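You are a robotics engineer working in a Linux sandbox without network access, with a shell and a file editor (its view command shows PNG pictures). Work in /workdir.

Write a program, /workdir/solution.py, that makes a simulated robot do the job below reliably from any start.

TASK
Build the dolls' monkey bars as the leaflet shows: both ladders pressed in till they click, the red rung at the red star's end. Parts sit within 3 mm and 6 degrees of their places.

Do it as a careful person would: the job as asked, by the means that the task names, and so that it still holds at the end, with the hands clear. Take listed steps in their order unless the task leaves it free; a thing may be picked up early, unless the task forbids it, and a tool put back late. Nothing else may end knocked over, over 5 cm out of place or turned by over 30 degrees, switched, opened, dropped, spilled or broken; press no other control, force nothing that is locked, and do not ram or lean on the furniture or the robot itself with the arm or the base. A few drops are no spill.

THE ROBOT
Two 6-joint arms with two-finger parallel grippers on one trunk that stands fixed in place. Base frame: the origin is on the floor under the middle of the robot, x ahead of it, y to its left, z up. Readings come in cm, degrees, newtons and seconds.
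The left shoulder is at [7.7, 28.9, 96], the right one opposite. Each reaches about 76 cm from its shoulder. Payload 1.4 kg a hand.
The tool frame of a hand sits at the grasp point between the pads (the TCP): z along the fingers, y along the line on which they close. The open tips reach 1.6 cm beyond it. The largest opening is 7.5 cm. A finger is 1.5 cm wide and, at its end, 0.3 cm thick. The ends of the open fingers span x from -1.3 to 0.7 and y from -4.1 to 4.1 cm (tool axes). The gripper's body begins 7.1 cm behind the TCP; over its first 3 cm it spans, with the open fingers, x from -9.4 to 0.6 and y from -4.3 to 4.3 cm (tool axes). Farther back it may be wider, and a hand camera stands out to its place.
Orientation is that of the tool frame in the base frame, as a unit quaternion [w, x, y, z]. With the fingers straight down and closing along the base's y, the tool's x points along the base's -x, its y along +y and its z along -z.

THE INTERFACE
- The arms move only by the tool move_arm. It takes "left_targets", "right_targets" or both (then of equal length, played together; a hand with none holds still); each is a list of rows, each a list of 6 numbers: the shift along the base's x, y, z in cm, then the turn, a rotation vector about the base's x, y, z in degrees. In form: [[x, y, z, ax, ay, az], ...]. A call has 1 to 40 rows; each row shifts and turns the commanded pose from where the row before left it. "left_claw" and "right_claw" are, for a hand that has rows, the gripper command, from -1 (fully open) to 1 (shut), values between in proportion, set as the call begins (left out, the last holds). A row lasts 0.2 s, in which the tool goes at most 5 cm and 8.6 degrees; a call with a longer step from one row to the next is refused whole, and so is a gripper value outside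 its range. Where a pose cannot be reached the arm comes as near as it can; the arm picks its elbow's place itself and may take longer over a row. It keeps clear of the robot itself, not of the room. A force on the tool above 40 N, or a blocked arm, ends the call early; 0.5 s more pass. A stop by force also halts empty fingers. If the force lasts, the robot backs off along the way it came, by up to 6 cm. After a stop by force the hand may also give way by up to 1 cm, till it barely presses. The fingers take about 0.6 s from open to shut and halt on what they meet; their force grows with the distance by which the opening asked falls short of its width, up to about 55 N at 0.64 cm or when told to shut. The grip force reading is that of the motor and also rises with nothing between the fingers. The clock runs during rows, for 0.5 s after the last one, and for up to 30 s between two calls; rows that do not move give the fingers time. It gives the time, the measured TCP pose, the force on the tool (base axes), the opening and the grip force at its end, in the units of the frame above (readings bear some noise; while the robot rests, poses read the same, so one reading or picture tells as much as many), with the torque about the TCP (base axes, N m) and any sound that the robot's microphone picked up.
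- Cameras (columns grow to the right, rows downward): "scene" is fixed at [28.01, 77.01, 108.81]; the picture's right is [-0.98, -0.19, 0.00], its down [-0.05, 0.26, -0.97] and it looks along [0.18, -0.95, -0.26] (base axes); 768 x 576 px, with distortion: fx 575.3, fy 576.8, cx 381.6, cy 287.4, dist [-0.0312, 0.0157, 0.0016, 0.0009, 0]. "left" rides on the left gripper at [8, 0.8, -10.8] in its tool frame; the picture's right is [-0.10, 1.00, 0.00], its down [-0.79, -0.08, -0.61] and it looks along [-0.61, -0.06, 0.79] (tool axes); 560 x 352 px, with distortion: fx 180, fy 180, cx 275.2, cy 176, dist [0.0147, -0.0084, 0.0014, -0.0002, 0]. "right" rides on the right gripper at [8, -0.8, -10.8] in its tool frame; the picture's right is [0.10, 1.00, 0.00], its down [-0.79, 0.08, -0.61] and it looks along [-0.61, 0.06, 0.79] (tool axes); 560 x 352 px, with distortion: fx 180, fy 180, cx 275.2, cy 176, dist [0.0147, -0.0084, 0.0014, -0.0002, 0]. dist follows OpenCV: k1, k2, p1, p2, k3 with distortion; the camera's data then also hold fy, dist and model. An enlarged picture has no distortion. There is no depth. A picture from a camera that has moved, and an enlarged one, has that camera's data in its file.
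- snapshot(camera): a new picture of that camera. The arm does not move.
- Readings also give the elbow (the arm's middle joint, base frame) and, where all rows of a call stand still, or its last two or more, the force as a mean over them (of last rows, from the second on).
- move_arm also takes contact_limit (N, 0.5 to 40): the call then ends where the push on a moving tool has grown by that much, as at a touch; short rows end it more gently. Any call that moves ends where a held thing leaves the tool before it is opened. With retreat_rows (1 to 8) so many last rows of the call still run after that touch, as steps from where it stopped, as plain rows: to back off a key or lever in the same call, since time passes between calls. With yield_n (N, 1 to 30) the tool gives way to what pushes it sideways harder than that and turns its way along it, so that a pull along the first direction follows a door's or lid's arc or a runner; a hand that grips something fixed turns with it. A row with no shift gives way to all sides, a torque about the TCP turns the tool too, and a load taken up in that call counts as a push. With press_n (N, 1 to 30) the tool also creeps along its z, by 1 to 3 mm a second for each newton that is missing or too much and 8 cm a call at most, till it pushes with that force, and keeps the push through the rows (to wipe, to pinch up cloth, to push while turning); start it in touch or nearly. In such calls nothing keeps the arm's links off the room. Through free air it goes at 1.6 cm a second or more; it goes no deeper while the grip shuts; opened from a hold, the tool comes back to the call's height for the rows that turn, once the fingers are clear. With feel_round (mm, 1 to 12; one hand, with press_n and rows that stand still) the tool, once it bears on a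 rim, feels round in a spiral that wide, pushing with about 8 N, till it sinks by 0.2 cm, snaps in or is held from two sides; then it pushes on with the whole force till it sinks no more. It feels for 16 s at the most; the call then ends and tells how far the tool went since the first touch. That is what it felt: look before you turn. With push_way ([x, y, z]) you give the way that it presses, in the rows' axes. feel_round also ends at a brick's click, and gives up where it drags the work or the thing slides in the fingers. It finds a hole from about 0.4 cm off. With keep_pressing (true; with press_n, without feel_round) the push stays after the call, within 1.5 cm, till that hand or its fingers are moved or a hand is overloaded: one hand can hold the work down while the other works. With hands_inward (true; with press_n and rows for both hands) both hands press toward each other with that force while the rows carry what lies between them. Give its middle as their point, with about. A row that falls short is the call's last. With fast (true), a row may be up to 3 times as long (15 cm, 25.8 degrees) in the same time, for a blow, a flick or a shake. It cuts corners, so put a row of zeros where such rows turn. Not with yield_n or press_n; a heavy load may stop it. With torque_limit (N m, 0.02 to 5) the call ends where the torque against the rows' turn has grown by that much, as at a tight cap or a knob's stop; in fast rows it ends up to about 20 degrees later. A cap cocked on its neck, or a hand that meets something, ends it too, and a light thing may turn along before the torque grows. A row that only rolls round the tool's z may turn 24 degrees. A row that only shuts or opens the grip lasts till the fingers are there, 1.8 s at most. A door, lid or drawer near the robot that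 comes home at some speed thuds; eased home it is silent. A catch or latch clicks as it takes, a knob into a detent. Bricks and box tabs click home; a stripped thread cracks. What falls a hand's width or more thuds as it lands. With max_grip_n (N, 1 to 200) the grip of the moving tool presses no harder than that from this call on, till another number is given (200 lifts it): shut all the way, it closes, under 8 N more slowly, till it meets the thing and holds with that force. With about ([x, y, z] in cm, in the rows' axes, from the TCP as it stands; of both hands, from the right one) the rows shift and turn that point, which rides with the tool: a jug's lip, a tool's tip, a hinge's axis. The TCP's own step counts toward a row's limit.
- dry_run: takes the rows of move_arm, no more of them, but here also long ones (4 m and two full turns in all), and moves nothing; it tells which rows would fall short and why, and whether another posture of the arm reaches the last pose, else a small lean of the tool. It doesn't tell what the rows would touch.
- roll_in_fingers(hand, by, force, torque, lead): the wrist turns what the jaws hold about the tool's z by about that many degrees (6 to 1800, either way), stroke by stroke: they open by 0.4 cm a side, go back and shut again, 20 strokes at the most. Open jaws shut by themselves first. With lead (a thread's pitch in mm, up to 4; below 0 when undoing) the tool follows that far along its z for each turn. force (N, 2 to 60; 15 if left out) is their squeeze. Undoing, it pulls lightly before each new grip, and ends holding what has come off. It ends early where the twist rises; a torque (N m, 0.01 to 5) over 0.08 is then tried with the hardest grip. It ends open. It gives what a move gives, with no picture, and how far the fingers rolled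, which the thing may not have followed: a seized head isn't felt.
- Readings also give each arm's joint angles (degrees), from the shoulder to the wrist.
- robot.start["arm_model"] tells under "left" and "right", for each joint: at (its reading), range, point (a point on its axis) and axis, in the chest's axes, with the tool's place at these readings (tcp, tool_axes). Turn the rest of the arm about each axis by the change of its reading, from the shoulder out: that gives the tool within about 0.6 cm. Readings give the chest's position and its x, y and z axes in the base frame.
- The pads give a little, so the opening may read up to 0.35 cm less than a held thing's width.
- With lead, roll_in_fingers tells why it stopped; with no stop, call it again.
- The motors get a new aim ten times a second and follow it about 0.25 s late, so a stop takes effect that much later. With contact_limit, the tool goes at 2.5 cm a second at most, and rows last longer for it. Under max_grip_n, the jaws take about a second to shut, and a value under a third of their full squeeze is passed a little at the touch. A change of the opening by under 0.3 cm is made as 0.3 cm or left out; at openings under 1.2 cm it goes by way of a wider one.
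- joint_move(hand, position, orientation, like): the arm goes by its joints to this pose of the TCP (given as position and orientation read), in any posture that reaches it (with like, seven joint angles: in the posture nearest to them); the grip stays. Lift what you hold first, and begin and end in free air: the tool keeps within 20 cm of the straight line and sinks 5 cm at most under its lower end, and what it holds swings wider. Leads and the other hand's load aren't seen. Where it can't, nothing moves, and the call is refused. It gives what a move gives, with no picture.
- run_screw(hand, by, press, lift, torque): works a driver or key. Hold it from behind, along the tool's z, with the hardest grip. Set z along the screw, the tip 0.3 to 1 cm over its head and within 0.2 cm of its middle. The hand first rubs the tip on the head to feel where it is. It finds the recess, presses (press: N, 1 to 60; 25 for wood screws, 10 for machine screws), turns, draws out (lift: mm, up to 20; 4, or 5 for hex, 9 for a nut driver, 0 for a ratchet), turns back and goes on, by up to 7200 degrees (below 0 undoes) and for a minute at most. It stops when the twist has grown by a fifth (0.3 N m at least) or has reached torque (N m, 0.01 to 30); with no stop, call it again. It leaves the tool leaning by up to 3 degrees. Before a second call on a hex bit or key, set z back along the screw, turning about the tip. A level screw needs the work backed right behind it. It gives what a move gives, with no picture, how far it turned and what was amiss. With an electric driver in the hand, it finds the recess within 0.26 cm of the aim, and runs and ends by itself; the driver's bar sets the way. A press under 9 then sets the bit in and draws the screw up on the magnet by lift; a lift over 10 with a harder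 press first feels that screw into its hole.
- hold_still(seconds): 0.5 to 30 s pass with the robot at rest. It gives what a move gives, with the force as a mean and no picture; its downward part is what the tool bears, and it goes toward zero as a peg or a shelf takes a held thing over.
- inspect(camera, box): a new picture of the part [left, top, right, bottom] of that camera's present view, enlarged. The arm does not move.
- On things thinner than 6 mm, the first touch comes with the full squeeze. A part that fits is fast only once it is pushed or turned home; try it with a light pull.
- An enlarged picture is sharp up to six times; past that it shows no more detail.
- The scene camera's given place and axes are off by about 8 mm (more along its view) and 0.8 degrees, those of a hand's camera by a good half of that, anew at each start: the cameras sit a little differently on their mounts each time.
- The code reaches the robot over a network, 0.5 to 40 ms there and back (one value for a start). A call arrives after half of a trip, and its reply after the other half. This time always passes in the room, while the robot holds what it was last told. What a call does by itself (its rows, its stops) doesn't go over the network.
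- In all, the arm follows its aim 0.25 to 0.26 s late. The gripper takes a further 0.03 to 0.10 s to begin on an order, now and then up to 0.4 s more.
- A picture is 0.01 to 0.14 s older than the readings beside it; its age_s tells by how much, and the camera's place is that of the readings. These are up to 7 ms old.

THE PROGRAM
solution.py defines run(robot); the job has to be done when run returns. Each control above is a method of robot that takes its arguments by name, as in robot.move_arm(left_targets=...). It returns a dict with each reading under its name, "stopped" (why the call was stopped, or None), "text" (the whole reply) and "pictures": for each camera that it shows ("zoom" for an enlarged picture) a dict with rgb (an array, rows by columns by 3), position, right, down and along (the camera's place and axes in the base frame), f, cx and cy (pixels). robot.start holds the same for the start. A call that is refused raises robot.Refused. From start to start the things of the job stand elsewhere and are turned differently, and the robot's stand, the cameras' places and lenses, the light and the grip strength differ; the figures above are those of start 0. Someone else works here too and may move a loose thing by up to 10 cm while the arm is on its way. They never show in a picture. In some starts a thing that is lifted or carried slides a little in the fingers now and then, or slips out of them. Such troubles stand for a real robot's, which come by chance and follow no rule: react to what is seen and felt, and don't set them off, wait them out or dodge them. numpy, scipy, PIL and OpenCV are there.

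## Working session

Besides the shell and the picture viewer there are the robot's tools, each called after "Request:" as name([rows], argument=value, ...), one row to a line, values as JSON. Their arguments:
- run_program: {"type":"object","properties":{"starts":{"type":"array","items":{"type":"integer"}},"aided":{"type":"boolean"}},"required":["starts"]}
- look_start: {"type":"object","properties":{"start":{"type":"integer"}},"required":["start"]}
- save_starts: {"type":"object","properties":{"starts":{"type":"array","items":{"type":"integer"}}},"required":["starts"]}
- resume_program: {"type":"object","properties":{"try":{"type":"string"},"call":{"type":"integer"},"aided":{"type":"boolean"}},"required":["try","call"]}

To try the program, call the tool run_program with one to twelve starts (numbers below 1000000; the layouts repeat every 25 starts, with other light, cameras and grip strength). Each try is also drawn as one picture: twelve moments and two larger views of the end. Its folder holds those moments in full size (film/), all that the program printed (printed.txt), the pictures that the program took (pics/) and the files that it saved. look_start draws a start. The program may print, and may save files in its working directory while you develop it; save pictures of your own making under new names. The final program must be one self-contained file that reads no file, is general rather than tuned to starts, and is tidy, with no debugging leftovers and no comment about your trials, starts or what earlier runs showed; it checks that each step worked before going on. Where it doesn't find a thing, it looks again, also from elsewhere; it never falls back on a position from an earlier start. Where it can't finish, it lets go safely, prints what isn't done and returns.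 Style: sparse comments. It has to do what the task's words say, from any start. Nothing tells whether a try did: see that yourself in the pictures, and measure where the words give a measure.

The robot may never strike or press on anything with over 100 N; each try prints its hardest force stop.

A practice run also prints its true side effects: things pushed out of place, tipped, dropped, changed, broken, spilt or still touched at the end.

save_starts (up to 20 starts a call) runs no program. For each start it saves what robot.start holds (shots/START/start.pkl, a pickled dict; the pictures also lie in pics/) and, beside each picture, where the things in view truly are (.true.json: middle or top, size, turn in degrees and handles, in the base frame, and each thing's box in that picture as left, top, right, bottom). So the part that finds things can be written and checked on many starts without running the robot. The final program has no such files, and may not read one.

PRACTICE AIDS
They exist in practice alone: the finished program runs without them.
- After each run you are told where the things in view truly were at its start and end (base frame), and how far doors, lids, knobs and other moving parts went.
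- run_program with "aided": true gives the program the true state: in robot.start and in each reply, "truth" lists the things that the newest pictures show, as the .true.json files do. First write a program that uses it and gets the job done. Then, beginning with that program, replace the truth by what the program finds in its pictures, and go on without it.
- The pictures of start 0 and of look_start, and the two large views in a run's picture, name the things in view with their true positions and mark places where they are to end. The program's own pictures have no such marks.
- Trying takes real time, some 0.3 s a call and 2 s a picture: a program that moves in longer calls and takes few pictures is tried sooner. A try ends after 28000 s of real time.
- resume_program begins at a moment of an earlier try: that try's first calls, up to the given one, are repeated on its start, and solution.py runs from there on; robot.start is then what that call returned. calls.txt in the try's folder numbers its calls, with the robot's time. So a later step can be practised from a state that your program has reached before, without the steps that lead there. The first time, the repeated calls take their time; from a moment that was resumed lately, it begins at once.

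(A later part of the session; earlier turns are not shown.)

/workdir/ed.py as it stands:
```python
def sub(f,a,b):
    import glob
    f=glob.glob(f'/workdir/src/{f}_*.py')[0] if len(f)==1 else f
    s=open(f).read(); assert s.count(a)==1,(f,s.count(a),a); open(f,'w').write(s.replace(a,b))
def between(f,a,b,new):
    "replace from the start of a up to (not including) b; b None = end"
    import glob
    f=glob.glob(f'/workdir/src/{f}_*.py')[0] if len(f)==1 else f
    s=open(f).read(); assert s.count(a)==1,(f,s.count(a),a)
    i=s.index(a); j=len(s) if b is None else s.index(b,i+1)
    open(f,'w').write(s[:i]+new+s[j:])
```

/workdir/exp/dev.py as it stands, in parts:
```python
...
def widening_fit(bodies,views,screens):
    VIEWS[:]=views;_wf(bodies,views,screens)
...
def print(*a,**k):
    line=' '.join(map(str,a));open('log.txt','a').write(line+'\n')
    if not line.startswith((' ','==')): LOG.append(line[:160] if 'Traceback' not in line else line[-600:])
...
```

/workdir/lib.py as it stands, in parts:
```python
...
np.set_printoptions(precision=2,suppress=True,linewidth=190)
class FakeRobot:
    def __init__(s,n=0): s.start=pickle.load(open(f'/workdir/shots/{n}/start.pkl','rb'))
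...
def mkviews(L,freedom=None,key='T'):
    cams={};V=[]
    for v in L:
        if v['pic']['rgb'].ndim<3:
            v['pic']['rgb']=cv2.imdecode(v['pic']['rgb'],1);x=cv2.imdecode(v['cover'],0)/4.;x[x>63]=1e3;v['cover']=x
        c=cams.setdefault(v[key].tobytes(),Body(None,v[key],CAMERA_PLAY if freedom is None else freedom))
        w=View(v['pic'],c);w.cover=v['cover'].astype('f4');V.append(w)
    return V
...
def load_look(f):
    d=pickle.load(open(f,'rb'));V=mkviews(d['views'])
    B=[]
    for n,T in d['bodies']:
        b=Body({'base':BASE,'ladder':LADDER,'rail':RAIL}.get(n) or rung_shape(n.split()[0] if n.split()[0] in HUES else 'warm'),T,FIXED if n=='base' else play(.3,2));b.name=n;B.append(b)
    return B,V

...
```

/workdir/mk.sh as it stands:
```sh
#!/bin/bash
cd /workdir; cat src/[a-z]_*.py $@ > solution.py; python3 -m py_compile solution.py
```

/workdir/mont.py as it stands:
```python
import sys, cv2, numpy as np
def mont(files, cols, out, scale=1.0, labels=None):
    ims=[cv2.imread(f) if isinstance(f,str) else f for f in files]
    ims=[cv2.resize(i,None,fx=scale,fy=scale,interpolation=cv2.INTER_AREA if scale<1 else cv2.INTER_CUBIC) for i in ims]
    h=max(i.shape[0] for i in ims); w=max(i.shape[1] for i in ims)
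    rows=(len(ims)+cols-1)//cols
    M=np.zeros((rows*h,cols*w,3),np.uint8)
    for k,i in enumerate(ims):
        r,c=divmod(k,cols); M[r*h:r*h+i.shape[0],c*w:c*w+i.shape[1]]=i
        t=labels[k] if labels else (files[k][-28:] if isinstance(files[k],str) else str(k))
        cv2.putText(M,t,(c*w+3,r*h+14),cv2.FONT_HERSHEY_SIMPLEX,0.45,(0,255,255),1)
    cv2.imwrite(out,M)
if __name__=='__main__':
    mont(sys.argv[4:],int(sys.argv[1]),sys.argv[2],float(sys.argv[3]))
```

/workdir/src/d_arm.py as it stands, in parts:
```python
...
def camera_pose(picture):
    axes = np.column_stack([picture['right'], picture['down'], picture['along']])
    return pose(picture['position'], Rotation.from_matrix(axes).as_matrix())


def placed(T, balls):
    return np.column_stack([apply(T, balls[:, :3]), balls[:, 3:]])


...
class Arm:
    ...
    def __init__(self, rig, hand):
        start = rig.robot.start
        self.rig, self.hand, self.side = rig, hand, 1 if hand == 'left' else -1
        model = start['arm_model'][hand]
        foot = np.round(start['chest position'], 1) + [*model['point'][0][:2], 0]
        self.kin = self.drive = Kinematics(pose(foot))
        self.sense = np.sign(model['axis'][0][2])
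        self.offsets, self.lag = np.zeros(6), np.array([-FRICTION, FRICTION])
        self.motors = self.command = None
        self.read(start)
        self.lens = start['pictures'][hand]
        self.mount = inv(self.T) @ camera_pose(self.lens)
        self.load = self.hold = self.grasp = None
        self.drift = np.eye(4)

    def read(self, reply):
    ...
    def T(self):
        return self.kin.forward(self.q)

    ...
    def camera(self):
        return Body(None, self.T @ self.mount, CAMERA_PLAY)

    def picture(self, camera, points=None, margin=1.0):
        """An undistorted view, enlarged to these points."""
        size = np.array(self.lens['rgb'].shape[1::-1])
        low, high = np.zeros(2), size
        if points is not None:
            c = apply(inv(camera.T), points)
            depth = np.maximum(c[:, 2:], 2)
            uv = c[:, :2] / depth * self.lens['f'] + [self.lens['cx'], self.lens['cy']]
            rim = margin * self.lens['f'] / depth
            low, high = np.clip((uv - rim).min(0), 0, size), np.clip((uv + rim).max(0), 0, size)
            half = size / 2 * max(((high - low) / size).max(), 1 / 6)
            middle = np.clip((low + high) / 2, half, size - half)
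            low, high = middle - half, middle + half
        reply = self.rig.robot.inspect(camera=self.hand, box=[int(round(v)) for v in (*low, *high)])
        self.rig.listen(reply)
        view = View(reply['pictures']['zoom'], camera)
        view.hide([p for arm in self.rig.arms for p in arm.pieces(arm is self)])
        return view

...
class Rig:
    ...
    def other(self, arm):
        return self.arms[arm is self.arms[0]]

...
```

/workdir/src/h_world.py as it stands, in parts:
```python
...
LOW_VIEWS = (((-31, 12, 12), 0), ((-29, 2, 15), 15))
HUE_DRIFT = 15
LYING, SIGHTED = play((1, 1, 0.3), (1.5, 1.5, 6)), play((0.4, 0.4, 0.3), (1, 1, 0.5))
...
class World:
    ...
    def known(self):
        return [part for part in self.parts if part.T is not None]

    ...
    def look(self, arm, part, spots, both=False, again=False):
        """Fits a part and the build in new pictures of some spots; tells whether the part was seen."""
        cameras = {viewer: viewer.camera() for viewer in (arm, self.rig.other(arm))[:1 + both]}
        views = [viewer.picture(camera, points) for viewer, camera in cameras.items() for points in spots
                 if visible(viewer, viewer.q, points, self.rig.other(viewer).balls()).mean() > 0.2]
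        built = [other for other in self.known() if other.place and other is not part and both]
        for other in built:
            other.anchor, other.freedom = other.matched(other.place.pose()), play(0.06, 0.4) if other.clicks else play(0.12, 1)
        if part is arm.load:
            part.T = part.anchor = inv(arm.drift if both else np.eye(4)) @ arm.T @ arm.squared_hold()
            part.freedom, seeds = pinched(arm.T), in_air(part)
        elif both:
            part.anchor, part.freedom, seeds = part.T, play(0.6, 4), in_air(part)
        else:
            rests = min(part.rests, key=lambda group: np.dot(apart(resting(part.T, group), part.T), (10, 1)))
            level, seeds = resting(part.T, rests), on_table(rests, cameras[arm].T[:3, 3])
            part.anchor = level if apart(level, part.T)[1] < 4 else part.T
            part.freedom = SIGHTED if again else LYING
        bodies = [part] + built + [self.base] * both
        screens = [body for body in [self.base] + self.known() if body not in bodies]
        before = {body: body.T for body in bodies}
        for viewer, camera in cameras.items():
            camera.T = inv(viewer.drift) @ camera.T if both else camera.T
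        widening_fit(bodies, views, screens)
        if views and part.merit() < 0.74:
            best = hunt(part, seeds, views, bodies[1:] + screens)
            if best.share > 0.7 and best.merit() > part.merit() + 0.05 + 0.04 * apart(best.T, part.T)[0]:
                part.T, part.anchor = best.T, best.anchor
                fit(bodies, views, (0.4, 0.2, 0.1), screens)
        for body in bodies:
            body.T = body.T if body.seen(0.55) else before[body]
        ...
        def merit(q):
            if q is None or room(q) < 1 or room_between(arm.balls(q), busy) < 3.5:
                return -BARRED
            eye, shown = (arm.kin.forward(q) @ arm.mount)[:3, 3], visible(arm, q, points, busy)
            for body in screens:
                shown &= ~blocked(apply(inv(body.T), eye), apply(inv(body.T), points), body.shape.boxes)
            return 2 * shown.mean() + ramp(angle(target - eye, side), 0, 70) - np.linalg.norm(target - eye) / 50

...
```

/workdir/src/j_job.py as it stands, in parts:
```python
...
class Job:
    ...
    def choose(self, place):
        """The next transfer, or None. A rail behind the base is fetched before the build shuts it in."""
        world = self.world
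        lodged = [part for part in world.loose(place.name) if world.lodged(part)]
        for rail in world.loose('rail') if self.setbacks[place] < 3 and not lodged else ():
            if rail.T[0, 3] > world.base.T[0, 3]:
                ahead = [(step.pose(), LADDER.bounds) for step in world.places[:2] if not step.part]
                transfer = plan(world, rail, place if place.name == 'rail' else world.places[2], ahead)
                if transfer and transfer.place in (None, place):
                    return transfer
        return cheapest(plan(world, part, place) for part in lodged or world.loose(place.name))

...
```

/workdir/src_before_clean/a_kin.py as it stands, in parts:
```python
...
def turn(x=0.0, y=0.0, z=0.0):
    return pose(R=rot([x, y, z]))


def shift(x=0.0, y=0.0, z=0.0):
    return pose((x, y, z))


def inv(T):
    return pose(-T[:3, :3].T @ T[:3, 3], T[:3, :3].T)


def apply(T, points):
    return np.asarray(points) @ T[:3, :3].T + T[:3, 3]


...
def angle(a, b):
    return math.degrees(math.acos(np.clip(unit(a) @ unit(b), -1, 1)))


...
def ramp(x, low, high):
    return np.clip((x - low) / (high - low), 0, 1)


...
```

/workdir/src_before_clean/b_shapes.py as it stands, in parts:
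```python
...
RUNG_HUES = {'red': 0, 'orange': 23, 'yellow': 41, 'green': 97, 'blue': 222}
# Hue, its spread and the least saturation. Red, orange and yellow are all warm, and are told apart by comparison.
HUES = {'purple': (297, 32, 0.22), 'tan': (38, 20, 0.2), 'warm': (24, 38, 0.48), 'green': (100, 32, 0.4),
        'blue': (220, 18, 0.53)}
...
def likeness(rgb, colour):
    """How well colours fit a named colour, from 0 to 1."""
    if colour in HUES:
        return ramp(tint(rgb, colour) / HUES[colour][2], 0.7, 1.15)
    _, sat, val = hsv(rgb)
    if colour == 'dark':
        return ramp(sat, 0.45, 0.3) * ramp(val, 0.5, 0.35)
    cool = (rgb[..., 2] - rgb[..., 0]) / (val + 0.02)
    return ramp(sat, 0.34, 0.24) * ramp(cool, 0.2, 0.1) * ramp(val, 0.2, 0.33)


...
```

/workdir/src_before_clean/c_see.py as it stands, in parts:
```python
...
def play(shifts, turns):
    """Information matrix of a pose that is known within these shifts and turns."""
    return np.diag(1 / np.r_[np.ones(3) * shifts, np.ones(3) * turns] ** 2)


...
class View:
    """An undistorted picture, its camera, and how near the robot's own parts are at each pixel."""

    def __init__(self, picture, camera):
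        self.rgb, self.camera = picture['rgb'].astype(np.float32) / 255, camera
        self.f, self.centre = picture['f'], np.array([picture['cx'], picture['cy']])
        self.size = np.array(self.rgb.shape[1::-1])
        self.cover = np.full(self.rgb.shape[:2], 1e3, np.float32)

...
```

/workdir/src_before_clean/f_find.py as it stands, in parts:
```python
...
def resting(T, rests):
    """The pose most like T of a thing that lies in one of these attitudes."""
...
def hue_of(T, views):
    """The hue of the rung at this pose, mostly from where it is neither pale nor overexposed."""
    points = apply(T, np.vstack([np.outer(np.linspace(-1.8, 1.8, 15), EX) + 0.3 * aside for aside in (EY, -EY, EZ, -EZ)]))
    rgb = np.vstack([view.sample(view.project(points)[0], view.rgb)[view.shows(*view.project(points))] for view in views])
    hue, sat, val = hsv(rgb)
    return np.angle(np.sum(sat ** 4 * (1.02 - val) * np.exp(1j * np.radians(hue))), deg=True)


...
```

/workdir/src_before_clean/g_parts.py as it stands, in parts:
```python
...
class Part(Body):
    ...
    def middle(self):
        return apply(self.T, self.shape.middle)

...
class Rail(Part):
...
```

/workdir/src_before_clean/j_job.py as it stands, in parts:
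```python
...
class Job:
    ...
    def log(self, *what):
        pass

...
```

```bash
cd /workdir && cat > e6.py <<'E'
from ed import *
sub('b',"'tan': (38, 20, 0.2)","'tan': (40, 23, 0.18)")
sub('b',"ramp(val, 0.2, 0.33)","ramp(val, 0.13, 0.24)")
sub('d','''def placed(T, balls):''','''def white_balance(rgb):
    """A table of values that takes a strong colour cast out of a hand camera's pictures, judged by the grey hand."""
    grey = rgb[275:330, 220:330].mean((0, 1))
    cast = np.log(grey / grey[1]) - (0.04, 0, -0.05)
    gains, values = np.exp(np.clip(cast, -0.06, 0.06) - cast), np.linspace(0, 1, 256)[:, None]
    return np.float32(gains * values / (1 + (gains ** 6 - 1) * values ** 6) ** (1 / 6))


def placed(T, balls):''')
sub('d',"""        self.mount = inv(self.T) @ camera_pose(self.lens)
""","""        self.mount, self.tones = inv(self.T) @ camera_pose(self.lens), white_balance(self.lens['rgb'])
""")
sub('d',"View(reply['pictures']['zoom'], camera)","View(reply['pictures']['zoom'], camera, self.tones)")
sub('c',"""    def __init__(self, picture, camera):
        self.rgb, self.camera = picture['rgb'].astype(np.float32) / 255, camera
""","""    def __init__(self, picture, camera, tones):
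        self.rgb, self.camera = tones[picture['rgb'], np.arange(3)], camera
""")
sub('f','''    """The hue of the rung at this pose, mostly from where it is neither pale nor overexposed."""''',
'''    """The hue of the warm rung at this pose, mostly from where it is neither pale nor overexposed."""''')
sub('f',"    return np.angle(np.sum(sat ** 4 * (1.02 - val) * np.exp(1j * np.radians(hue))), deg=True)",
"    return min(np.angle(np.sum(sat ** 4 * (1.02 - val) * np.exp(1j * np.radians(hue))), deg=True), RUNG_HUES['yellow'] + 6)")
sub('h',"HUE_DRIFT = 15","HUE_DRIFT = 18")
sub('h',"""        built = [other for other in self.known() if other.place and other is not part and both]
""","""        by_base = both or part is not arm.load and np.all(np.abs(apply(inv(self.base.T), part.middle())) < (12, 20, 20))
        built = [other for other in self.known() if other.place and other is not part and by_base]
""")
sub('h',"bodies = [part] + built + [self.base] * both","bodies = [part] + built + [self.base] * int(by_base)")
sub('h',"camera.T = inv(viewer.drift) @ camera.T if both else camera.T","camera.T = inv(viewer.drift) @ camera.T if by_base else camera.T")
sub('j',"if self.setbacks[place] < 3 and not lodged else ():","if (self.setbacks[place] < 3 or place.name == 'rail') and not lodged else ():")
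E
PYTHONPATH=. python3 e6.py; sed -i "s/w=View(v\['pic'\],c)/w=View(v['pic'],c,TONES[0])/; s/^class FakeRobot:/TONES=[np.float32(np.linspace(0,1,256)[:,None]*np.ones(3))]\nclass FakeRobot:/" lib.py; cat replay.py
```

```text
from lib import *
def cams(d):
    out={}
    for v in d['views']: out.setdefault(v['anchor'].tobytes(),(v['anchor'],v['T']))
    return list(out.values())
def replay(run,n,how):
    p=pickle.load(open(f'runs/{run}/look{n-1:03d}.pkl','rb'));d=pickle.load(open(f'runs/{run}/look{n:03d}.pkl','rb'))
    if p['what']!='aim' or d['what']!='aim': return
    pc,dc=cams(p),cams(d)
    if len(pc)!=2 or len(dc)!=2: return
    B,_=load_look(f'runs/{run}/look{n:03d}.pkl');V=mkviews(d['views'],key='anchor');C=list(dict.fromkeys(v.camera for v in V))
    for c,(a,T) in zip(C,pc): c.T=inv(a@inv(T))@c.anchor
    part=B[d['part']];was=part.T;part.T=part.anchor=C[0].T@inv(pc[0][1])@p['bodies'][p['part']][1]
    tool=C[0].T@inv(MOUNT);part.freedom=pinched(tool)
    base=B[0];built=[b for b in B[1:] if b is not part and np.all(abs(b.T-base.T)[:2,3]<(4,11)) and b.T[2,3]>75.1]
    for b in built: b.freedom=play(.06,.4) if b.name=='ladder' else play(.12,1)
    bodies=[part]+built+[base];screens=[b for b in B if b not in bodies]
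    t=time.time()
    if how=='old': fit(bodies,V,(.8,.4,.2,.1),screens)
    else: widening_fit(bodies,V,screens)
    return part.name,part.share,min(c.share for c in C),part.T,time.time()-t
MOUNT=Rig(FakeRobot(0)).arms[0].mount
if __name__=='__main__':
  for run in sys.argv[1:]:
    R=[]
    for f in sorted(glob.glob(f'runs/{run}/look*.pkl'))[1:]:
        n=int(f[-7:-4]);a=replay(run,n,'old')
        if not a: continue
        b=replay(run,n,'new');g=gap(a[3],b[3]);R.append((a[1],b[1],a[2],b[2],a[4],b[4],np.linalg.norm(g[:3])))
        if abs(a[1]-b[1])>.06 or np.linalg.norm(g[:3])>.06: print(run,n,a[0],np.array([a[1],b[1],a[2],b[2]]),g)
    print(run,len(R),np.mean(R,0).round(3).tolist())
```

```bash
cd /workdir && cat > t_sight.py <<'E'
from lib import *
import re
def resight(run,n,pin,again=True):
    f=f'runs/{run}/look{n:03d}.pkl';d=pickle.load(open(f,'rb'));B,_=load_look(f);V=mkviews(pickle.load(open(f,'rb'))['views'],key='anchor')
    return d,B,V
def chain(run,ns,pin,T0):
    drift=np.eye(4)
    for j,n in enumerate(ns):
        d,B,V=resight(run,n,pin);part=B[d['part']];part.T=T0;level=resting(T0,Rail.rests[0]);part.anchor=level;part.freedom=SIGHTED if j else LYING
        built=[b for b in B if b.name=='ladder'] if pin else []
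        for b in built: b.anchor=b.T;b.freedom=play(.06,.4)
        bodies=[part]+built+[B[0]]*pin;c=V[0].camera
        if pin: c.T=inv(drift)@c.T
        widening_fit(bodies,V,[b for b in B if b not in bodies]);drift=c.anchor@inv(c.T)
        print(n,pin,round(part.share,2),part.count,round(part.merit(),2),part.T[:3,3],apply(drift,part.T[:3,3]),round(c.share,2),c.count);T0=part.T
for pin in (0,1):
    for ns in ((14,15),(16,17,18),(19,20,21)): chain('031_start72',ns,pin,shift(63.5,6.1)@turn(z=96)@Rail.rests[0][0])
R=[]
for run in sorted(glob.glob('runs/03*_start*')+glob.glob('runs/025_start*')):
    TONES[0]=white_balance(cv2.imread(run+'/pics/000_left.png')[...,::-1]) if run.endswith('77') else np.float32(np.linspace(0,1,256)[:,None]*np.ones(3))
    for l in open(run+'/log.txt'):
        m=re.match(r'\s+(\d+) sight rail s(\S+)/',l)
        if m and float(m[2])<.88:
            f=f'{run}/look{int(m[1]):03d}.pkl';d=pickle.load(open(f,'rb'))
            if d['part'] is None: continue
            B,V=load_look(f);b=B.pop(d['part']);b.freedom=LYING;widening_fit([b],V,B);R.append((run[5:],m[1],float(m[2]),round(float(b.share),2)))
print([r for r in R if abs(r[2]-r[3])>.04 or r[3]<.75],np.mean([r[2:] for r in R],0))
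E
python3 t_sight.py
```

```text
14 0 0.52 130 0.48 [63.21  6.38 75.22] [63.21  6.4  75.47] 0.73 130
15 0 0.25 108 0.22 [63.29  6.36 75.19] [63.32  6.37 75.43] 0.74 108
16 0 0.84 145 0.78 [62.85  6.33 75.31] [62.84  6.36 75.65] 0.88 145
17 0 0.92 152 0.86 [63.01  6.29 75.18] [63.09  6.29 75.42] 0.92 152
18 0 0.36 114 0.33 [63.02  6.24 75.25] [63.03  6.24 75.53] 0.81 114
19 0 0.89 163 0.82 [62.83  6.29 75.36] [62.82  6.33 75.73] 0.89 163
20 0 0.95 140 0.88 [63.    6.3  75.19] [63.09  6.3  75.43] 0.95 140
21 0 0.54 124 0.49 [62.99  6.24 75.27] [62.99  6.23 75.57] 0.82 124
14 1 0.94 168 0.88 [63.52  6.21 74.99] [62.96  6.32 75.55] 0.91 539
15 1 0.94 115 0.87 [63.53  6.19 74.94] [63.05  6.27 75.48] 0.96 550
16 1 0.96 153 0.9 [63.48  6.17 74.97] [62.8   6.35 75.68] 0.94 455
17 1 0.96 179 0.91 [63.56  6.17 74.91] [63.08  6.28 75.42] 0.92 542
18 1 0.94 112 0.86 [63.56  6.18 74.93] [63.03  6.24 75.53] 0.94 528
19 1 0.94 161 0.88 [63.5   6.18 74.97] [62.82  6.33 75.73] 0.96 477
20 1 0.97 167 0.92 [63.56  6.18 74.9 ] [63.09  6.3  75.43] 0.91 538
21 1 0.94 117 0.86 [63.55  6.18 74.96] [63.01  6.24 75.56] 0.97 535
[('025_start27', '22', 0.82, 0.9), ('025_start32', '1', 0.84, 0.95), ('025_start32', '3', 0.86, 0.97), ('025_start33', '15', 0.42, 0.27), ('025_start42', '22', 0.85, 0.97), ('025_start42', '23', 0.83, 0.93), ('025_start42', '31', 0.85, 0.93), ('025_start42', '32', 0.64, 0.71), ('030_start67', '21', 0.13, 0.15), ('031_start71', '24', 0.6, 0.99), ('031_start71', '25', 0.64, 0.96), ('031_start71', '27', 0.81, 0.98), ('031_start71', '28', 0.54, 0.95), ('031_start71', '30', 0.63, 0.96), ('031_start72', '15', 0.58, 0.83), ('031_start72', '18', 0.86, 0.95), ('031_start72', '21', 0.85, 0.89), ('031_start75', '26', 0.82, 0.99), ('031_start77', '1', 0.12, 0.96), ('031_start78', '22',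 0.7, 0.81)] [0.73 0.85]
```

```bash
cd /workdir && ./mk.sh exp/dev.py && rm -rf runs/00* runs/01*; cat > chk.py <<'E'
import glob,re,sys
for run in sorted(glob.glob(f'runs/{sys.argv[1]}_start*')):
    low=[];n=0
    for l in open(run+'/log.txt'):
        m=re.match(r'\s+(\d+) (\w+) (.*?) s(\S+)/(\d+)',l)
        if m and float(m[4])<.75: low.append(f'{m[1]}:{m[2]}:{m[3].split()[0]}:{m[4]}')
    t=open(run+'/log.txt').read()
    print(run[5:],'None',t.count(' None'),'stop',t.count('stopover'),'aims',t.count(' aim '),' '.join(low[:12]))
E
python3 chk.py 031
```

```text
031_start56 None 0 stop 0 aims 33 11:pick:ladder:0.00
031_start71 None 0 stop 0 aims 34 24:sight:rail:0.60 25:sight:rail:0.64 28:sight:rail:0.54 30:sight:rail:0.63
031_start72 None 13 stop 0 aims 9 15:sight:rail:0.58
031_start73 None 1 stop 0 aims 46 
031_start74 None 0 stop 0 aims 35 
031_start75 None 0 stop 0 aims 39 
031_start76 None 1 stop 0 aims 31 
031_start77 None 28 stop 1 aims 11 1:sight:rail:0.12 21:aim:rail:0.73
031_start78 None 0 stop 1 aims 38 22:sight:rail:0.70
031_start79 None 0 stop 0 aims 37 
031_start80 None 0 stop 0 aims 34 
031_start82 None 0 stop 1 aims 35 11:sight:ladder:0.65 56:pick:yellow:0.72
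```

Request:
run_program(starts=[72,77,81,83,84,85,86,87,88,89,90,91])

```text
start 72: the program ran to its end; ended at 578 s after 533 calls; force stops 0; side effects: none; picture: runs/032_start72/film.png
truly, at the start (base frame, cm): notched rail middle [63.4, 3.9, 74.9], turned -86.0 degrees; notched rail middle [41.1, 8.2, 74.9], turned -174.0 degrees; red rung middle [54.4, -38.3, 75.6], turned -73.0 degrees; orange rung middle [50.7, -25.8, 75.6], turned -73.0 degrees; yellow rung middle [55.7, -42.6, 75.6], turned -73.0 degrees; green rung middle [51.9, -30.0, 75.6], turned -73.0 degrees; blue rung middle [53.2, -34.2, 75.6], turned -73.0 degrees; end ladder middle [51.7, 22.7, 82.6], turned -105.0 degrees; end ladder middle [49.9, 16.1, 82.6], turned -105.0 degrees; tower roof middle [50.3, 48.5, 76.9], turned -93.0 degrees; rung holder middle [53.2, -34.1, 75.0], turned -73.0 degrees; ladder holder middle [50.8, 19.4, 74.9], turned -105.0 degrees; tower post middle [62.0, 45.0, 79.2], turned -90.0 degrees; tower post middle [62.0, 51.0, 79.2], turned -90.0 degrees; tower post middle [67.6, 45.0, 79.2], turned -90.0 degrees; post holder middle [64.8, 48.0, 74.8], turned -90.0 degrees
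truly, at the end (base frame, cm): notched rail middle [59.8, -5.1, 90.1], turned -90.0 degrees; notched rail middle [53.8, -5.1, 90.1], turned 90.0 degrees; red rung middle [56.7, 1.8, 90.4], turned -90.0 degrees; orange rung middle [56.9, -1.7, 90.4], turned -90.0 degrees; yellow rung middle [56.8, -5.1, 90.4], turned -90.0 degrees; green rung middle [56.7, -8.5, 90.4], turned -90.0 degrees; blue rung middle [56.8, -11.9, 90.4], turned -90.0 degrees; end ladder middle [56.8, -15.2, 83.2], turned -90.0 degrees; end ladder middle [56.8, 5.2, 83.2], turned -90.0 degrees; tower roof middle [50.3, 48.5, 76.9], turned -93.0 degrees; ladder holder middle [50.6, 19.5, 74.9], turned -106.0 degrees; rung holder middle [53.3, -34.4, 75.0], turned -73.0 degrees; tower post middle [62.0, 45.0, 79.2], turned -90.0 degrees; tower post middle [62.0, 51.0, 79.2], turned -90.0 degrees
Done.

start 77: the program ran to its end; ended at 616 s after 580 calls; force stops 0; side effects: none; picture: runs/032_start77/film.png
truly, at the start (base frame, cm): notched rail middle [47.9, 5.9, 74.9], turned -108.0 degrees; notched rail middle [67.1, 8.4, 74.9], turned -90.0 degrees; red rung middle [53.3, -30.2, 75.6], turned -60.0 degrees; orange rung middle [46.9, -18.9, 75.6], turned -60.0 degrees; yellow rung middle [55.5, -34.2, 75.6], turned -60.0 degrees; green rung middle [49.0, -22.7, 75.6], turned -60.0 degrees; blue rung middle [51.2, -26.5, 75.6], turned -60.0 degrees; end ladder middle [50.7, 28.4, 82.6], turned -95.0 degrees; end ladder middle [50.1, 21.7, 82.6], turned -95.0 degrees; tower roof middle [50.3, 53.5, 76.9], turned -93.0 degrees; ladder holder middle [50.4, 25.1, 74.9], turned -95.0 degrees; tower post middle [62.0, 50.0, 79.2], turned -90.0 degrees; tower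 post middle [62.0, 56.0, 79.2], turned -90.0 degrees; tower post middle [67.6, 50.0, 79.2], turned -90.0 degrees; post holder middle [64.8, 53.0, 74.8], turned -90.0 degrees; tower post middle [67.6, 56.0, 79.2], turned -90.0 degrees
truly, at the end (base frame, cm): notched rail middle [59.8, -0.1, 90.1], turned -90.0 degrees; notched rail middle [53.8, 0.0, 90.1], turned -90.0 degrees; red rung middle [56.8, 6.8, 90.4], turned -90.0 degrees; orange rung middle [56.9, 3.3, 90.4], turned -90.0 degrees; yellow rung middle [56.9, -0.1, 90.4], turned -90.0 degrees; green rung middle [56.8, -3.5, 90.4], turned -91.0 degrees; blue rung middle [56.8, -6.9, 90.4], turned -90.0 degrees; end ladder middle [56.8, 10.2, 83.2], turned -90.0 degrees; end ladder middle [56.8, -10.2, 83.2], turned -90.0 degrees; ladder holder middle [50.1, 25.1, 74.9], turned -95.0 degrees; rung holder middle [51.2, -26.5, 75.0], turned -61.0 degrees; tower roof middle [50.3, 53.5, 76.9], turned -93.0 degrees; tower post middle [62.0, 50.0, 79.2], turned -90.0 degrees
rail: the fingers missed the rail
Done.

start 81: the program ran to its end; ended at 622 s after 612 calls; force stops 0; side effects: none; picture: runs/032_start81/film.png
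truly, at the start (base frame, cm): notched rail middle [68.2, 28.2, 74.9], turned -116.0 degrees; notched rail middle [28.7, 10.0, 74.9], turned 85.0 degrees; red rung middle [43.7, -22.0, 75.6], turned -85.0 degrees; orange rung middle [42.6, -9.0, 75.6], turned -85.0 degrees; yellow rung middle [44.1, -26.6, 75.6], turned -85.0 degrees; green rung middle [43.0, -13.4, 75.6], turned -85.0 degrees; blue rung middle [43.4, -17.8, 75.6], turned -85.0 degrees; end ladder middle [47.0, 26.7, 82.6], turned -79.0 degrees; end ladder middle [48.4, 20.0, 82.6], turned -79.0 degrees; ladder holder middle [47.7, 23.3, 74.9], turned -79.0 degrees; rung holder middle [43.4, -17.7, 75.0], turned -85.0 degrees
truly, at the end (base frame, cm): notched rail middle [59.9, 0.0, 90.1], turned -90.0 degrees; notched rail middle [53.8, 0.1, 90.1], turned 90.0 degrees; red rung middle [56.8, 6.8, 90.4], turned -91.0 degrees; orange rung middle [56.9, 3.5, 90.4], turned -91.0 degrees; yellow rung middle [56.8, 0.1, 90.4], turned -90.0 degrees; green rung middle [56.9, -3.3, 90.4], turned -90.0 degrees; blue rung middle [56.9, -6.8, 90.4], turned -90.0 degrees; end ladder middle [56.8, 10.2, 83.2], turned -90.0 degrees; end ladder middle [56.8, -10.2, 83.2], turned -90.0 degrees; ladder holder middle [47.6, 23.1, 74.9], turned -79.0 degrees; rung holder middle [43.3, -17.3, 75.0], turned -85.0 degrees; tower roof middle [50.3, 53.5, 76.9], turned -93.0 degrees; tower post middle [62.0, 50.0, 79.2], turned -90.0 degrees
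rail: the rail is not home yet
Done.

start 83: the program ran to its end; ended at 1256 s after 1208 calls; force stops 0; side effects: none; picture: runs/032_start83/film.png
truly, at the start (base frame, cm): notched rail middle [30.4, -1.7, 74.9], turned 88.0 degrees; notched rail middle [44.0, 4.7, 74.9], turned 119.0 degrees; red rung middle [52.7, -40.5, 75.6], turned -89.0 degrees; orange rung middle [52.4, -27.5, 75.6], turned -89.0 degrees; yellow rung middle [52.8, -45.1, 75.6], turned -89.0 degrees; green rung middle [52.5, -31.9, 75.6], turned -89.0 degrees; blue rung middle [52.6, -36.3, 75.6], turned -89.0 degrees; end ladder middle [57.1, 26.5, 82.6], turned -118.0 degrees; end ladder middle [53.9, 20.5, 82.6], turned -118.0 degrees; ladder holder middle [55.5, 23.5, 74.9], turned -118.0 degrees; rung holder middle [52.6, -36.2, 75.0], turned -89.0 degrees
truly, at the end (base frame, cm): notched rail middle [53.8, -5.0, 90.1], turned 90.0 degrees; notched rail middle [59.8, -5.0, 90.1], turned 90.0 degrees; red rung middle [56.9, 1.8, 90.4], turned -90.0 degrees; orange rung middle [56.9, -1.6, 90.4], turned -90.0 degrees; yellow rung middle [56.8, -5.0, 90.4], turned -90.0 degrees; green rung middle [56.9, -8.5, 90.4], turned -90.0 degrees; blue rung middle [56.9, -11.9, 90.4], turned -90.0 degrees; end ladder middle [56.8, 5.2, 83.2], turned -89.0 degrees; end ladder middle [56.8, -15.2, 83.2], turned -89.0 degrees; tower roof middle [50.3, 48.5, 76.9], turned -93.0 degrees; rung holder middle [52.6, -36.5, 75.0], turned -88.0 degrees; ladder holder middle [55.6, 23.7, 74.9], turned -117.0 degrees; tower post middle [62.0, 45.0, 79.2], turned -90.0 degrees; tower post middle [62.0, 51.0, 79.2], turned -90.0 degrees
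looking: the base was not found
looking: the base was not found
looking: the base was not found
looking: the base was not found
looking: the base was not found
looking: the base was not found
ladder: no way was found to bring it there
Done.

start 84: the program ran to its end; ended at 613 s after 597 calls; force stops 0; side effects: none; picture: runs/032_start84/film.png
truly, at the start (base frame, cm): notched rail middle [38.0, 8.8, 74.9], turned 169.0 degrees; notched rail middle [42.6, -7.7, 74.9], turned 111.0 degrees; red rung middle [51.3, -37.8, 75.6], turned -99.0 degrees; orange rung middle [53.4, -24.9, 75.6], turned -99.0 degrees; yellow rung middle [50.5, -42.2, 75.6], turned -99.0 degrees; green rung middle [52.7, -29.2, 75.6], turned -99.0 degrees; blue rung middle [52.0, -33.6, 75.6], turned -99.0 degrees; end ladder middle [60.4, 26.8, 82.6], turned -118.0 degrees; end ladder middle [57.2, 20.8, 82.6], turned -118.0 degrees; rung holder middle [52.0, -33.5, 75.0], turned -99.0 degrees; ladder holder middle [58.8, 23.8, 74.9], turned -118.0 degrees
truly, at the end (base frame, cm): notched rail middle [59.8, -0.1, 90.1], turned 90.0 degrees; notched rail middle [53.8, -0.1, 90.1], turned 90.0 degrees; red rung middle [56.7, 6.7, 90.4], turned -90.0 degrees; orange rung middle [56.8, 3.3, 90.4], turned -90.0 degrees; yellow rung middle [56.9, -0.1, 90.4], turned -90.0 degrees; green rung middle [56.8, -3.5, 90.4], turned -90.0 degrees; blue rung middle [56.8, -6.9, 90.4], turned -90.0 degrees; end ladder middle [56.8, -10.2, 83.2], turned -90.0 degrees; end ladder middle [56.8, 10.2, 83.2], turned -90.0 degrees; rung holder middle [52.0, -33.8, 75.0], turned -99.0 degrees; tower roof middle [50.3, 53.5, 76.9], turned -93.0 degrees; ladder holder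 middle [58.7, 23.8, 74.9], turned -117.0 degrees; tower post middle [62.0, 50.0, 79.2], turned -90.0 degrees
rail: the rail is no longer where it was
Done.

start 85: the program ran to its end; ended at 540 s after 541 calls; force stops 0; side effects: none; picture: runs/032_start85/film.png
truly, at the start (base frame, cm): notched rail middle [38.8, 15.3, 74.9], turned -23.0 degrees; notched rail middle [32.6, -7.5, 74.9], turned 11.0 degrees; red rung middle [48.6, -34.8, 75.6], turned -112.0 degrees; orange rung middle [53.6, -22.8, 75.6], turned -112.0 degrees; yellow rung middle [46.9, -39.0, 75.6], turned -112.0 degrees; green rung middle [51.9, -26.8, 75.6], turned -112.0 degrees; blue rung middle [50.2, -30.9, 75.6], turned -112.0 degrees; end ladder middle [55.4, 32.8, 82.6], turned -113.0 degrees; end ladder middle [52.8, 26.5, 82.6], turned -113.0 degrees; ladder holder middle [54.1, 29.6, 74.9], turned -113.0 degrees; rung holder middle [50.3, -30.8, 75.0], turned -112.0 degrees
truly, at the end (base frame, cm): notched rail middle [59.8, 0.1, 90.1], turned -90.0 degrees; notched rail middle [53.8, 0.1, 90.1], turned -90.0 degrees; red rung middle [56.9, 6.8, 90.4], turned -90.0 degrees; orange rung middle [56.9, 3.5, 90.4], turned -90.0 degrees; yellow rung middle [56.8, 0.0, 90.4], turned -90.0 degrees; green rung middle [56.8, -3.3, 90.4], turned -90.0 degrees; blue rung middle [56.8, -6.7, 90.4], turned -90.0 degrees; end ladder middle [56.8, -10.2, 83.2], turned -90.0 degrees; end ladder middle [56.8, 10.2, 83.2], turned -90.0 degrees; rung holder middle [50.3, -30.8, 75.0], turned -112.0 degrees; tower roof middle [50.3, 53.5, 76.9], turned -93.0 degrees; ladder holder middle [54.1, 29.6, 74.9], turned -113.0 degrees; tower post middle [62.0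, 50.0, 79.2], turned -90.0 degrees
Done.

start 86: the program ran to its end; ended at 528 s after 513 calls; force stops 0; side effects: none; picture: runs/032_start86/film.png
truly, at the start (base frame, cm): notched rail middle [41.4, 18.4, 74.9], turned 85.0 degrees; notched rail middle [40.3, -5.1, 74.9], turned 155.0 degrees; red rung middle [55.1, -33.4, 75.6], turned -95.0 degrees; orange rung middle [56.2, -20.4, 75.6], turned -95.0 degrees; yellow rung middle [54.7, -37.9, 75.6], turned -95.0 degrees; green rung middle [55.9, -24.7, 75.6], turned -95.0 degrees; blue rung middle [55.5, -29.1, 75.6], turned -95.0 degrees; end ladder middle [58.5, 33.0, 82.6], turned -86.0 degrees; end ladder middle [59.0, 26.2, 82.6], turned -86.0 degrees; ladder holder middle [58.7, 29.6, 74.9], turned -86.0 degrees
truly, at the end (base frame, cm): notched rail middle [53.8, 0.1, 90.1], turned 90.0 degrees; notched rail middle [59.8, 0.0, 90.1], turned -90.0 degrees; red rung middle [56.7, 6.8, 90.4], turned -90.0 degrees; orange rung middle [56.8, 3.4, 90.4], turned -90.0 degrees; yellow rung middle [56.8, 0.0, 90.4], turned -90.0 degrees; green rung middle [56.8, -3.4, 90.4], turned -90.0 degrees; blue rung middle [56.8, -6.8, 90.4], turned -90.0 degrees; end ladder middle [56.8, 10.2, 83.2], turned -90.0 degrees; end ladder middle [56.8, -10.2, 83.2], turned -90.0 degrees; tower roof middle [50.3, 53.5, 76.9], turned -93.0 degrees; rung holder middle [55.4, -29.3, 75.0], turned -95.0 degrees; ladder holder middle [58.5, 29.6, 74.9], turned -86.0 degrees; tower post middle [62.0, 50.0, 79.2], turned -90.0 degrees
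Done.

start 87: the program ran to its end; ended at 587 s after 597 calls; force stops 0; side effects: none; picture: runs/032_start87/film.png
truly, at the start (base frame, cm): notched rail middle [37.1, 17.4, 74.9], turned -128.0 degrees; notched rail middle [41.5, -17.5, 74.9], turned 106.0 degrees; red rung middle [54.4, -36.4, 75.6], turned -95.0 degrees; orange rung middle [55.6, -23.4, 75.6], turned -95.0 degrees; yellow rung middle [54.0, -41.0, 75.6], turned -95.0 degrees; green rung middle [55.2, -27.8, 75.6], turned -95.0 degrees; blue rung middle [54.8, -32.2, 75.6], turned -95.0 degrees; end ladder middle [56.8, 28.9, 82.6], turned -127.0 degrees; end ladder middle [52.7, 23.4, 82.6], turned -127.0 degrees; rung holder middle [54.8, -32.1, 75.0], turned -95.0 degrees; tower roof middle [50.3, 53.5, 76.9], turned -93.0 degrees; ladder holder middle [54.7, 26.2, 74.9], turned -127.0 degrees; tower post middle [62.0, 50.0, 79.2], turned -90.0 degrees; tower post middle [62.0, 56.0, 79.2], turned -90.0 degrees; tower post middle [67.6, 50.0, 79.2], turned -90.0 degrees
truly, at the end (base frame, cm): notched rail middle [53.9, 0.0, 90.1], turned -90.0 degrees; notched rail middle [59.9, 0.0, 90.1], turned 90.0 degrees; red rung middle [57.0, 6.8, 90.4], turned -90.0 degrees; orange rung middle [56.9, 3.4, 90.4], turned -89.0 degrees; yellow rung middle [56.9, 0.0, 90.4], turned -89.0 degrees; green rung middle [56.8, -3.4, 90.4], turned -89.0 degrees; blue rung middle [57.0, -6.8, 90.4], turned -89.0 degrees; end ladder middle [56.8, -10.2, 83.2], turned -90.0 degrees; end ladder middle [56.8, 10.2, 83.2], turned -89.0 degrees; rung holder middle [54.8, -32.2, 75.0], turned -95.0 degrees; tower roof middle [50.3, 53.5, 76.9], turned -93.0 degrees; ladder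 holder middle [54.6, 26.1, 74.9], turned -127.0 degrees; tower post middle [62.0, 50.0, 79.2], turned -90.0 degrees
Done.

start 88: the program ran to its end; ended at 577 s after 556 calls; force stops 0; side effects: none; picture: runs/032_start88/film.png
truly, at the start (base frame, cm): notched rail middle [44.6, 14.2, 74.9], turned 111.0 degrees; notched rail middle [33.6, -8.1, 74.9], turned -4.0 degrees; red rung middle [45.6, -31.4, 75.6], turned -112.0 degrees; orange rung middle [50.6, -19.4, 75.6], turned -112.0 degrees; yellow rung middle [43.9, -35.6, 75.6], turned -112.0 degrees; green rung middle [48.9, -23.4, 75.6], turned -112.0 degrees; blue rung middle [47.2, -27.5, 75.6], turned -112.0 degrees; end ladder middle [55.4, 30.4, 82.6], turned -80.0 degrees; end ladder middle [56.6, 23.8, 82.6], turned -80.0 degrees; ladder holder middle [56.0, 27.1, 74.9], turned -80.0 degrees; rung holder middle [47.3, -27.4, 75.0], turned -112.0 degrees
truly, at the end (base frame, cm): notched rail middle [59.9, 0.0, 90.1], turned 90.0 degrees; notched rail middle [53.9, 0.0, 90.1], turned -90.0 degrees; red rung middle [56.9, 6.8, 90.4], turned -90.0 degrees; orange rung middle [56.9, 3.4, 90.4], turned -90.0 degrees; yellow rung middle [56.9, 0.0, 90.4], turned -90.0 degrees; green rung middle [57.0, -3.4, 90.4], turned -90.0 degrees; blue rung middle [56.9, -6.7, 90.4], turned -90.0 degrees; end ladder middle [56.8, 10.2, 83.2], turned -90.0 degrees; end ladder middle [56.8, -10.2, 83.2], turned -90.0 degrees; rung holder middle [47.2, -27.5, 75.0], turned -112.0 degrees; tower roof middle [50.3, 53.5, 76.9], turned -93.0 degrees; ladder holder middle [55.9, 27.1, 74.9], turned -81.0 degrees; tower post middle [62.0, 50.0, 79.2], turned -90.0 degrees
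blue rung: the held blue rung was not seen
blue rung: the held blue rung was not seen
Done.

start 89: the program ran to its end; ended at 579 s after 585 calls; force stops 0; side effects: none; picture: runs/032_start89/film.png
truly, at the start (base frame, cm): notched rail middle [31.4, 3.5, 74.9], turned -9.0 degrees; notched rail middle [40.3, -11.8, 74.9], turned 97.0 degrees; red rung middle [57.2, -31.5, 75.6], turned -91.0 degrees; orange rung middle [57.5, -18.4, 75.6], turned -91.0 degrees; yellow rung middle [57.1, -36.0, 75.6], turned -91.0 degrees; green rung middle [57.4, -22.8, 75.6], turned -91.0 degrees; blue rung middle [57.3, -27.2, 75.6], turned -91.0 degrees; end ladder middle [51.1, 29.8, 82.6], turned -84.0 degrees; end ladder middle [51.8, 23.0, 82.6], turned -84.0 degrees; ladder holder middle [51.4, 26.4, 74.9], turned -84.0 degrees
truly, at the end (base frame, cm): notched rail middle [59.9, 0.0, 90.1], turned -90.0 degrees; notched rail middle [53.9, 0.0, 90.1], turned 90.0 degrees; red rung middle [56.8, 6.8, 90.4], turned -90.0 degrees; orange rung middle [56.9, 3.4, 90.4], turned -90.0 degrees; yellow rung middle [57.0, 0.0, 90.4], turned -90.0 degrees; green rung middle [56.9, -3.4, 90.4], turned -90.0 degrees; blue rung middle [56.8, -6.8, 90.4], turned -90.0 degrees; end ladder middle [56.8, 10.2, 83.2], turned -90.0 degrees; end ladder middle [56.8, -10.2, 83.2], turned -90.0 degrees; ladder holder middle [51.3, 26.4, 74.9], turned -85.0 degrees; tower roof middle [50.3, 53.5, 76.9], turned -93.0 degrees; rung holder middle [57.4, -27.4, 75.0], turned -91.0 degrees; tower post middle [62.0, 50.0, 79.2], turned -90.0 degrees
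Done.

start 90: the program ran to its end; ended at 503 s after 509 calls; force stops 0; side effects: none; picture: runs/032_start90/film.png
truly, at the start (base frame, cm): notched rail middle [38.1, 17.0, 74.9], turned -131.0 degrees; notched rail middle [37.8, -5.0, 74.9], turned -75.0 degrees; red rung middle [51.5, -34.9, 75.6], turned -109.0 degrees; orange rung middle [55.7, -22.5, 75.6], turned -109.0 degrees; yellow rung middle [50.0, -39.2, 75.6], turned -109.0 degrees; green rung middle [54.3, -26.7, 75.6], turned -109.0 degrees; blue rung middle [52.8, -30.9, 75.6], turned -109.0 degrees; end ladder middle [60.3, 27.1, 82.6], turned -81.0 degrees; end ladder middle [61.3, 20.4, 82.6], turned -81.0 degrees; tower roof middle [50.3, 53.5, 76.9], turned -93.0 degrees; tower post middle [62.0, 50.0, 79.2], turned -90.0 degrees; tower post middle [62.0, 56.0, 79.2], turned -90.0 degrees; ladder holder middle [60.8, 23.7, 74.9], turned -81.0 degrees; tower post middle [67.6, 50.0, 79.2], turned -90.0 degrees; post holder middle [64.8, 53.0, 74.8], turned -90.0 degrees; tower post middle [67.6, 56.0, 79.2], turned -90.0 degrees
truly, at the end (base frame, cm): notched rail middle [53.9, 0.0, 90.1], turned -90.0 degrees; notched rail middle [59.9, 0.0, 90.1], turned -90.0 degrees; red rung middle [57.0, 6.8, 90.4], turned -90.0 degrees; orange rung middle [56.8, 3.4, 90.4], turned -90.0 degrees; yellow rung middle [57.0, 0.0, 90.4], turned -90.0 degrees; green rung middle [56.9, -3.4, 90.4], turned -90.0 degrees; blue rung middle [56.8, -6.8, 90.4], turned -90.0 degrees; end ladder middle [56.8, 10.2, 83.2], turned -90.0 degrees; end ladder middle [56.8, -10.2, 83.2], turned -90.0 degrees; rung holder middle [52.8, -31.0, 75.0], turned -109.0 degrees; tower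 roof middle [50.3, 53.5, 76.9], turned -93.0 degrees; tower post middle [62.0, 50.0, 79.2], turned -90.0 degrees; ladder holder middle [60.5, 23.7, 74.9], turned -81.0 degrees
Done.

start 91: the program ran to its end; ended at 624 s after 578 calls; force stops 0; side effects: none; picture: runs/032_start91/film.png
truly, at the start (base frame, cm): notched rail middle [44.8, 4.9, 74.9], turned -152.0 degrees; notched rail middle [68.8, -6.7, 74.9], turned -91.0 degrees; red rung middle [51.8, -23.2, 75.6], turned -85.0 degrees; orange rung middle [50.7, -10.2, 75.6], turned -85.0 degrees; yellow rung middle [52.2, -27.7, 75.6], turned -85.0 degrees; green rung middle [51.1, -14.6, 75.6], turned -85.0 degrees; blue rung middle [51.4, -19.0, 75.6], turned -85.0 degrees; end ladder middle [53.3, 25.4, 82.6], turned -118.0 degrees; end ladder middle [50.1, 19.4, 82.6], turned -118.0 degrees; rung holder middle [51.4, -18.9, 75.0], turned -85.0 degrees; tower roof middle [55.3, 53.5, 76.9], turned -93.0 degrees; ladder holder middle [51.7, 22.4, 74.9], turned -118.0 degrees; tower post middle [67.0, 50.0, 79.2], turned -90.0 degrees; tower post middle [67.0, 56.0, 79.2], turned -90.0 degrees
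truly, at the end (base frame, cm): notched rail middle [58.8, 0.0, 90.1], turned -90.0 degrees; notched rail middle [64.9, -0.1, 90.1], turned -90.0 degrees; red rung middle [61.9, 6.7, 90.4], turned -90.0 degrees; orange rung middle [62.0, 3.3, 90.4], turned -90.0 degrees; yellow rung middle [61.8, -0.1, 90.4], turned -90.0 degrees; green rung middle [61.9, -3.4, 90.4], turned -90.0 degrees; blue rung middle [61.8, -6.9, 90.4], turned -90.0 degrees; end ladder middle [61.8, -10.2, 83.2], turned -90.0 degrees; end ladder middle [61.8, 10.2, 83.2], turned -90.0 degrees; ladder holder middle [51.7, 22.4, 74.9], turned -118.0 degrees; rung holder middle [51.3, -18.7, 75.0], turned -85.0 degrees; tower roof middle [55.3, 53.5, 76.9], turned -93.0 degrees
Done.
```

```bash
cd /workdir; ls runs/032_start83 | head -50; ls runs/032_start83/pics | head -80; wc -l src/*.py
```

```text
calls.txt
film
film.png
log.txt
look001.pkl
look002.pkl
look003.pkl
look004.pkl
look005.pkl
look006.pkl
look007.pkl
look008.pkl
look009.pkl
look010.pkl
look011.pkl
look012.pkl
look013.pkl
look014.pkl
look015.pkl
look016.pkl
look017.pkl
look018.pkl
look019.pkl
look020.pkl
look021.pkl
look022.pkl
look023.pkl
look024.pkl
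look025.pkl
look026.pkl
look027.pkl
look028.pkl
look029.pkl
look030.pkl
look031.pkl
look032.pkl
look033.pkl
look034.pkl
look035.pkl
look036.pkl
look037.pkl
look038.pkl
look039.pkl
look040.pkl
look041.pkl
look042.pkl
look043.pkl
look044.pkl
look045.pkl
look046.pkl
000_left.json
000_left.png
000_right.json
000_right.png
000_scene.json
000_scene.png
006_zoom.json
006_zoom.png
009_zoom.json
009_zoom.png
012_zoom.json
012_zoom.png
015_zoom.json
015_zoom.png
017_zoom.json
017_zoom.png
018_zoom.json
018_zoom.png
023_zoom.json
023_zoom.png
026_zoom.json
026_zoom.png
029_zoom.json
029_zoom.png
031_zoom.json
031_zoom.png
035_zoom.json
035_zoom.png
038_zoom.json
038_zoom.png
040_zoom.json
040_zoom.png
041_zoom.json
041_zoom.png
045_zoom.json
045_zoom.png
048_zoom.json
048_zoom.png
049_zoom.json
049_zoom.png
051_zoom.json
051_zoom.png
054_zoom.json
054_zoom.png
056_zoom.json
056_zoom.png
057_zoom.json
057_zoom.png
061_zoom.json
061_zoom.png
062_zoom.json
062_zoom.png
065_zoom.json
065_zoom.png
066_zoom.json
066_zoom.png
068_zoom.json
068_zoom.png
069_zoom.json
069_zoom.png
072_zoom.json
072_zoom.png
074_zoom.json
074_zoom.png
075_zoom.json
075_zoom.png
083_zoom.json
083_zoom.png
085_zoom.json
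085_zoom.png
089_zoom.json
089_zoom.png
091_zoom.json
091_zoom.png
094_zoom.json
094_zoom.png
095_zoom.json
095_zoom.png
1005_zoom.json
1005_zoom.png
  152 src/a_kin.py
  185 src/b_shapes.py
  227 src/c_see.py
  253 src/d_arm.py
   75 src/e_plan.py
  204 src/f_find.py
  182 src/g_parts.py
  356 src/h_world.py
   81 src/i_choose.py
  309 src/j_job.py
 2024 total
```

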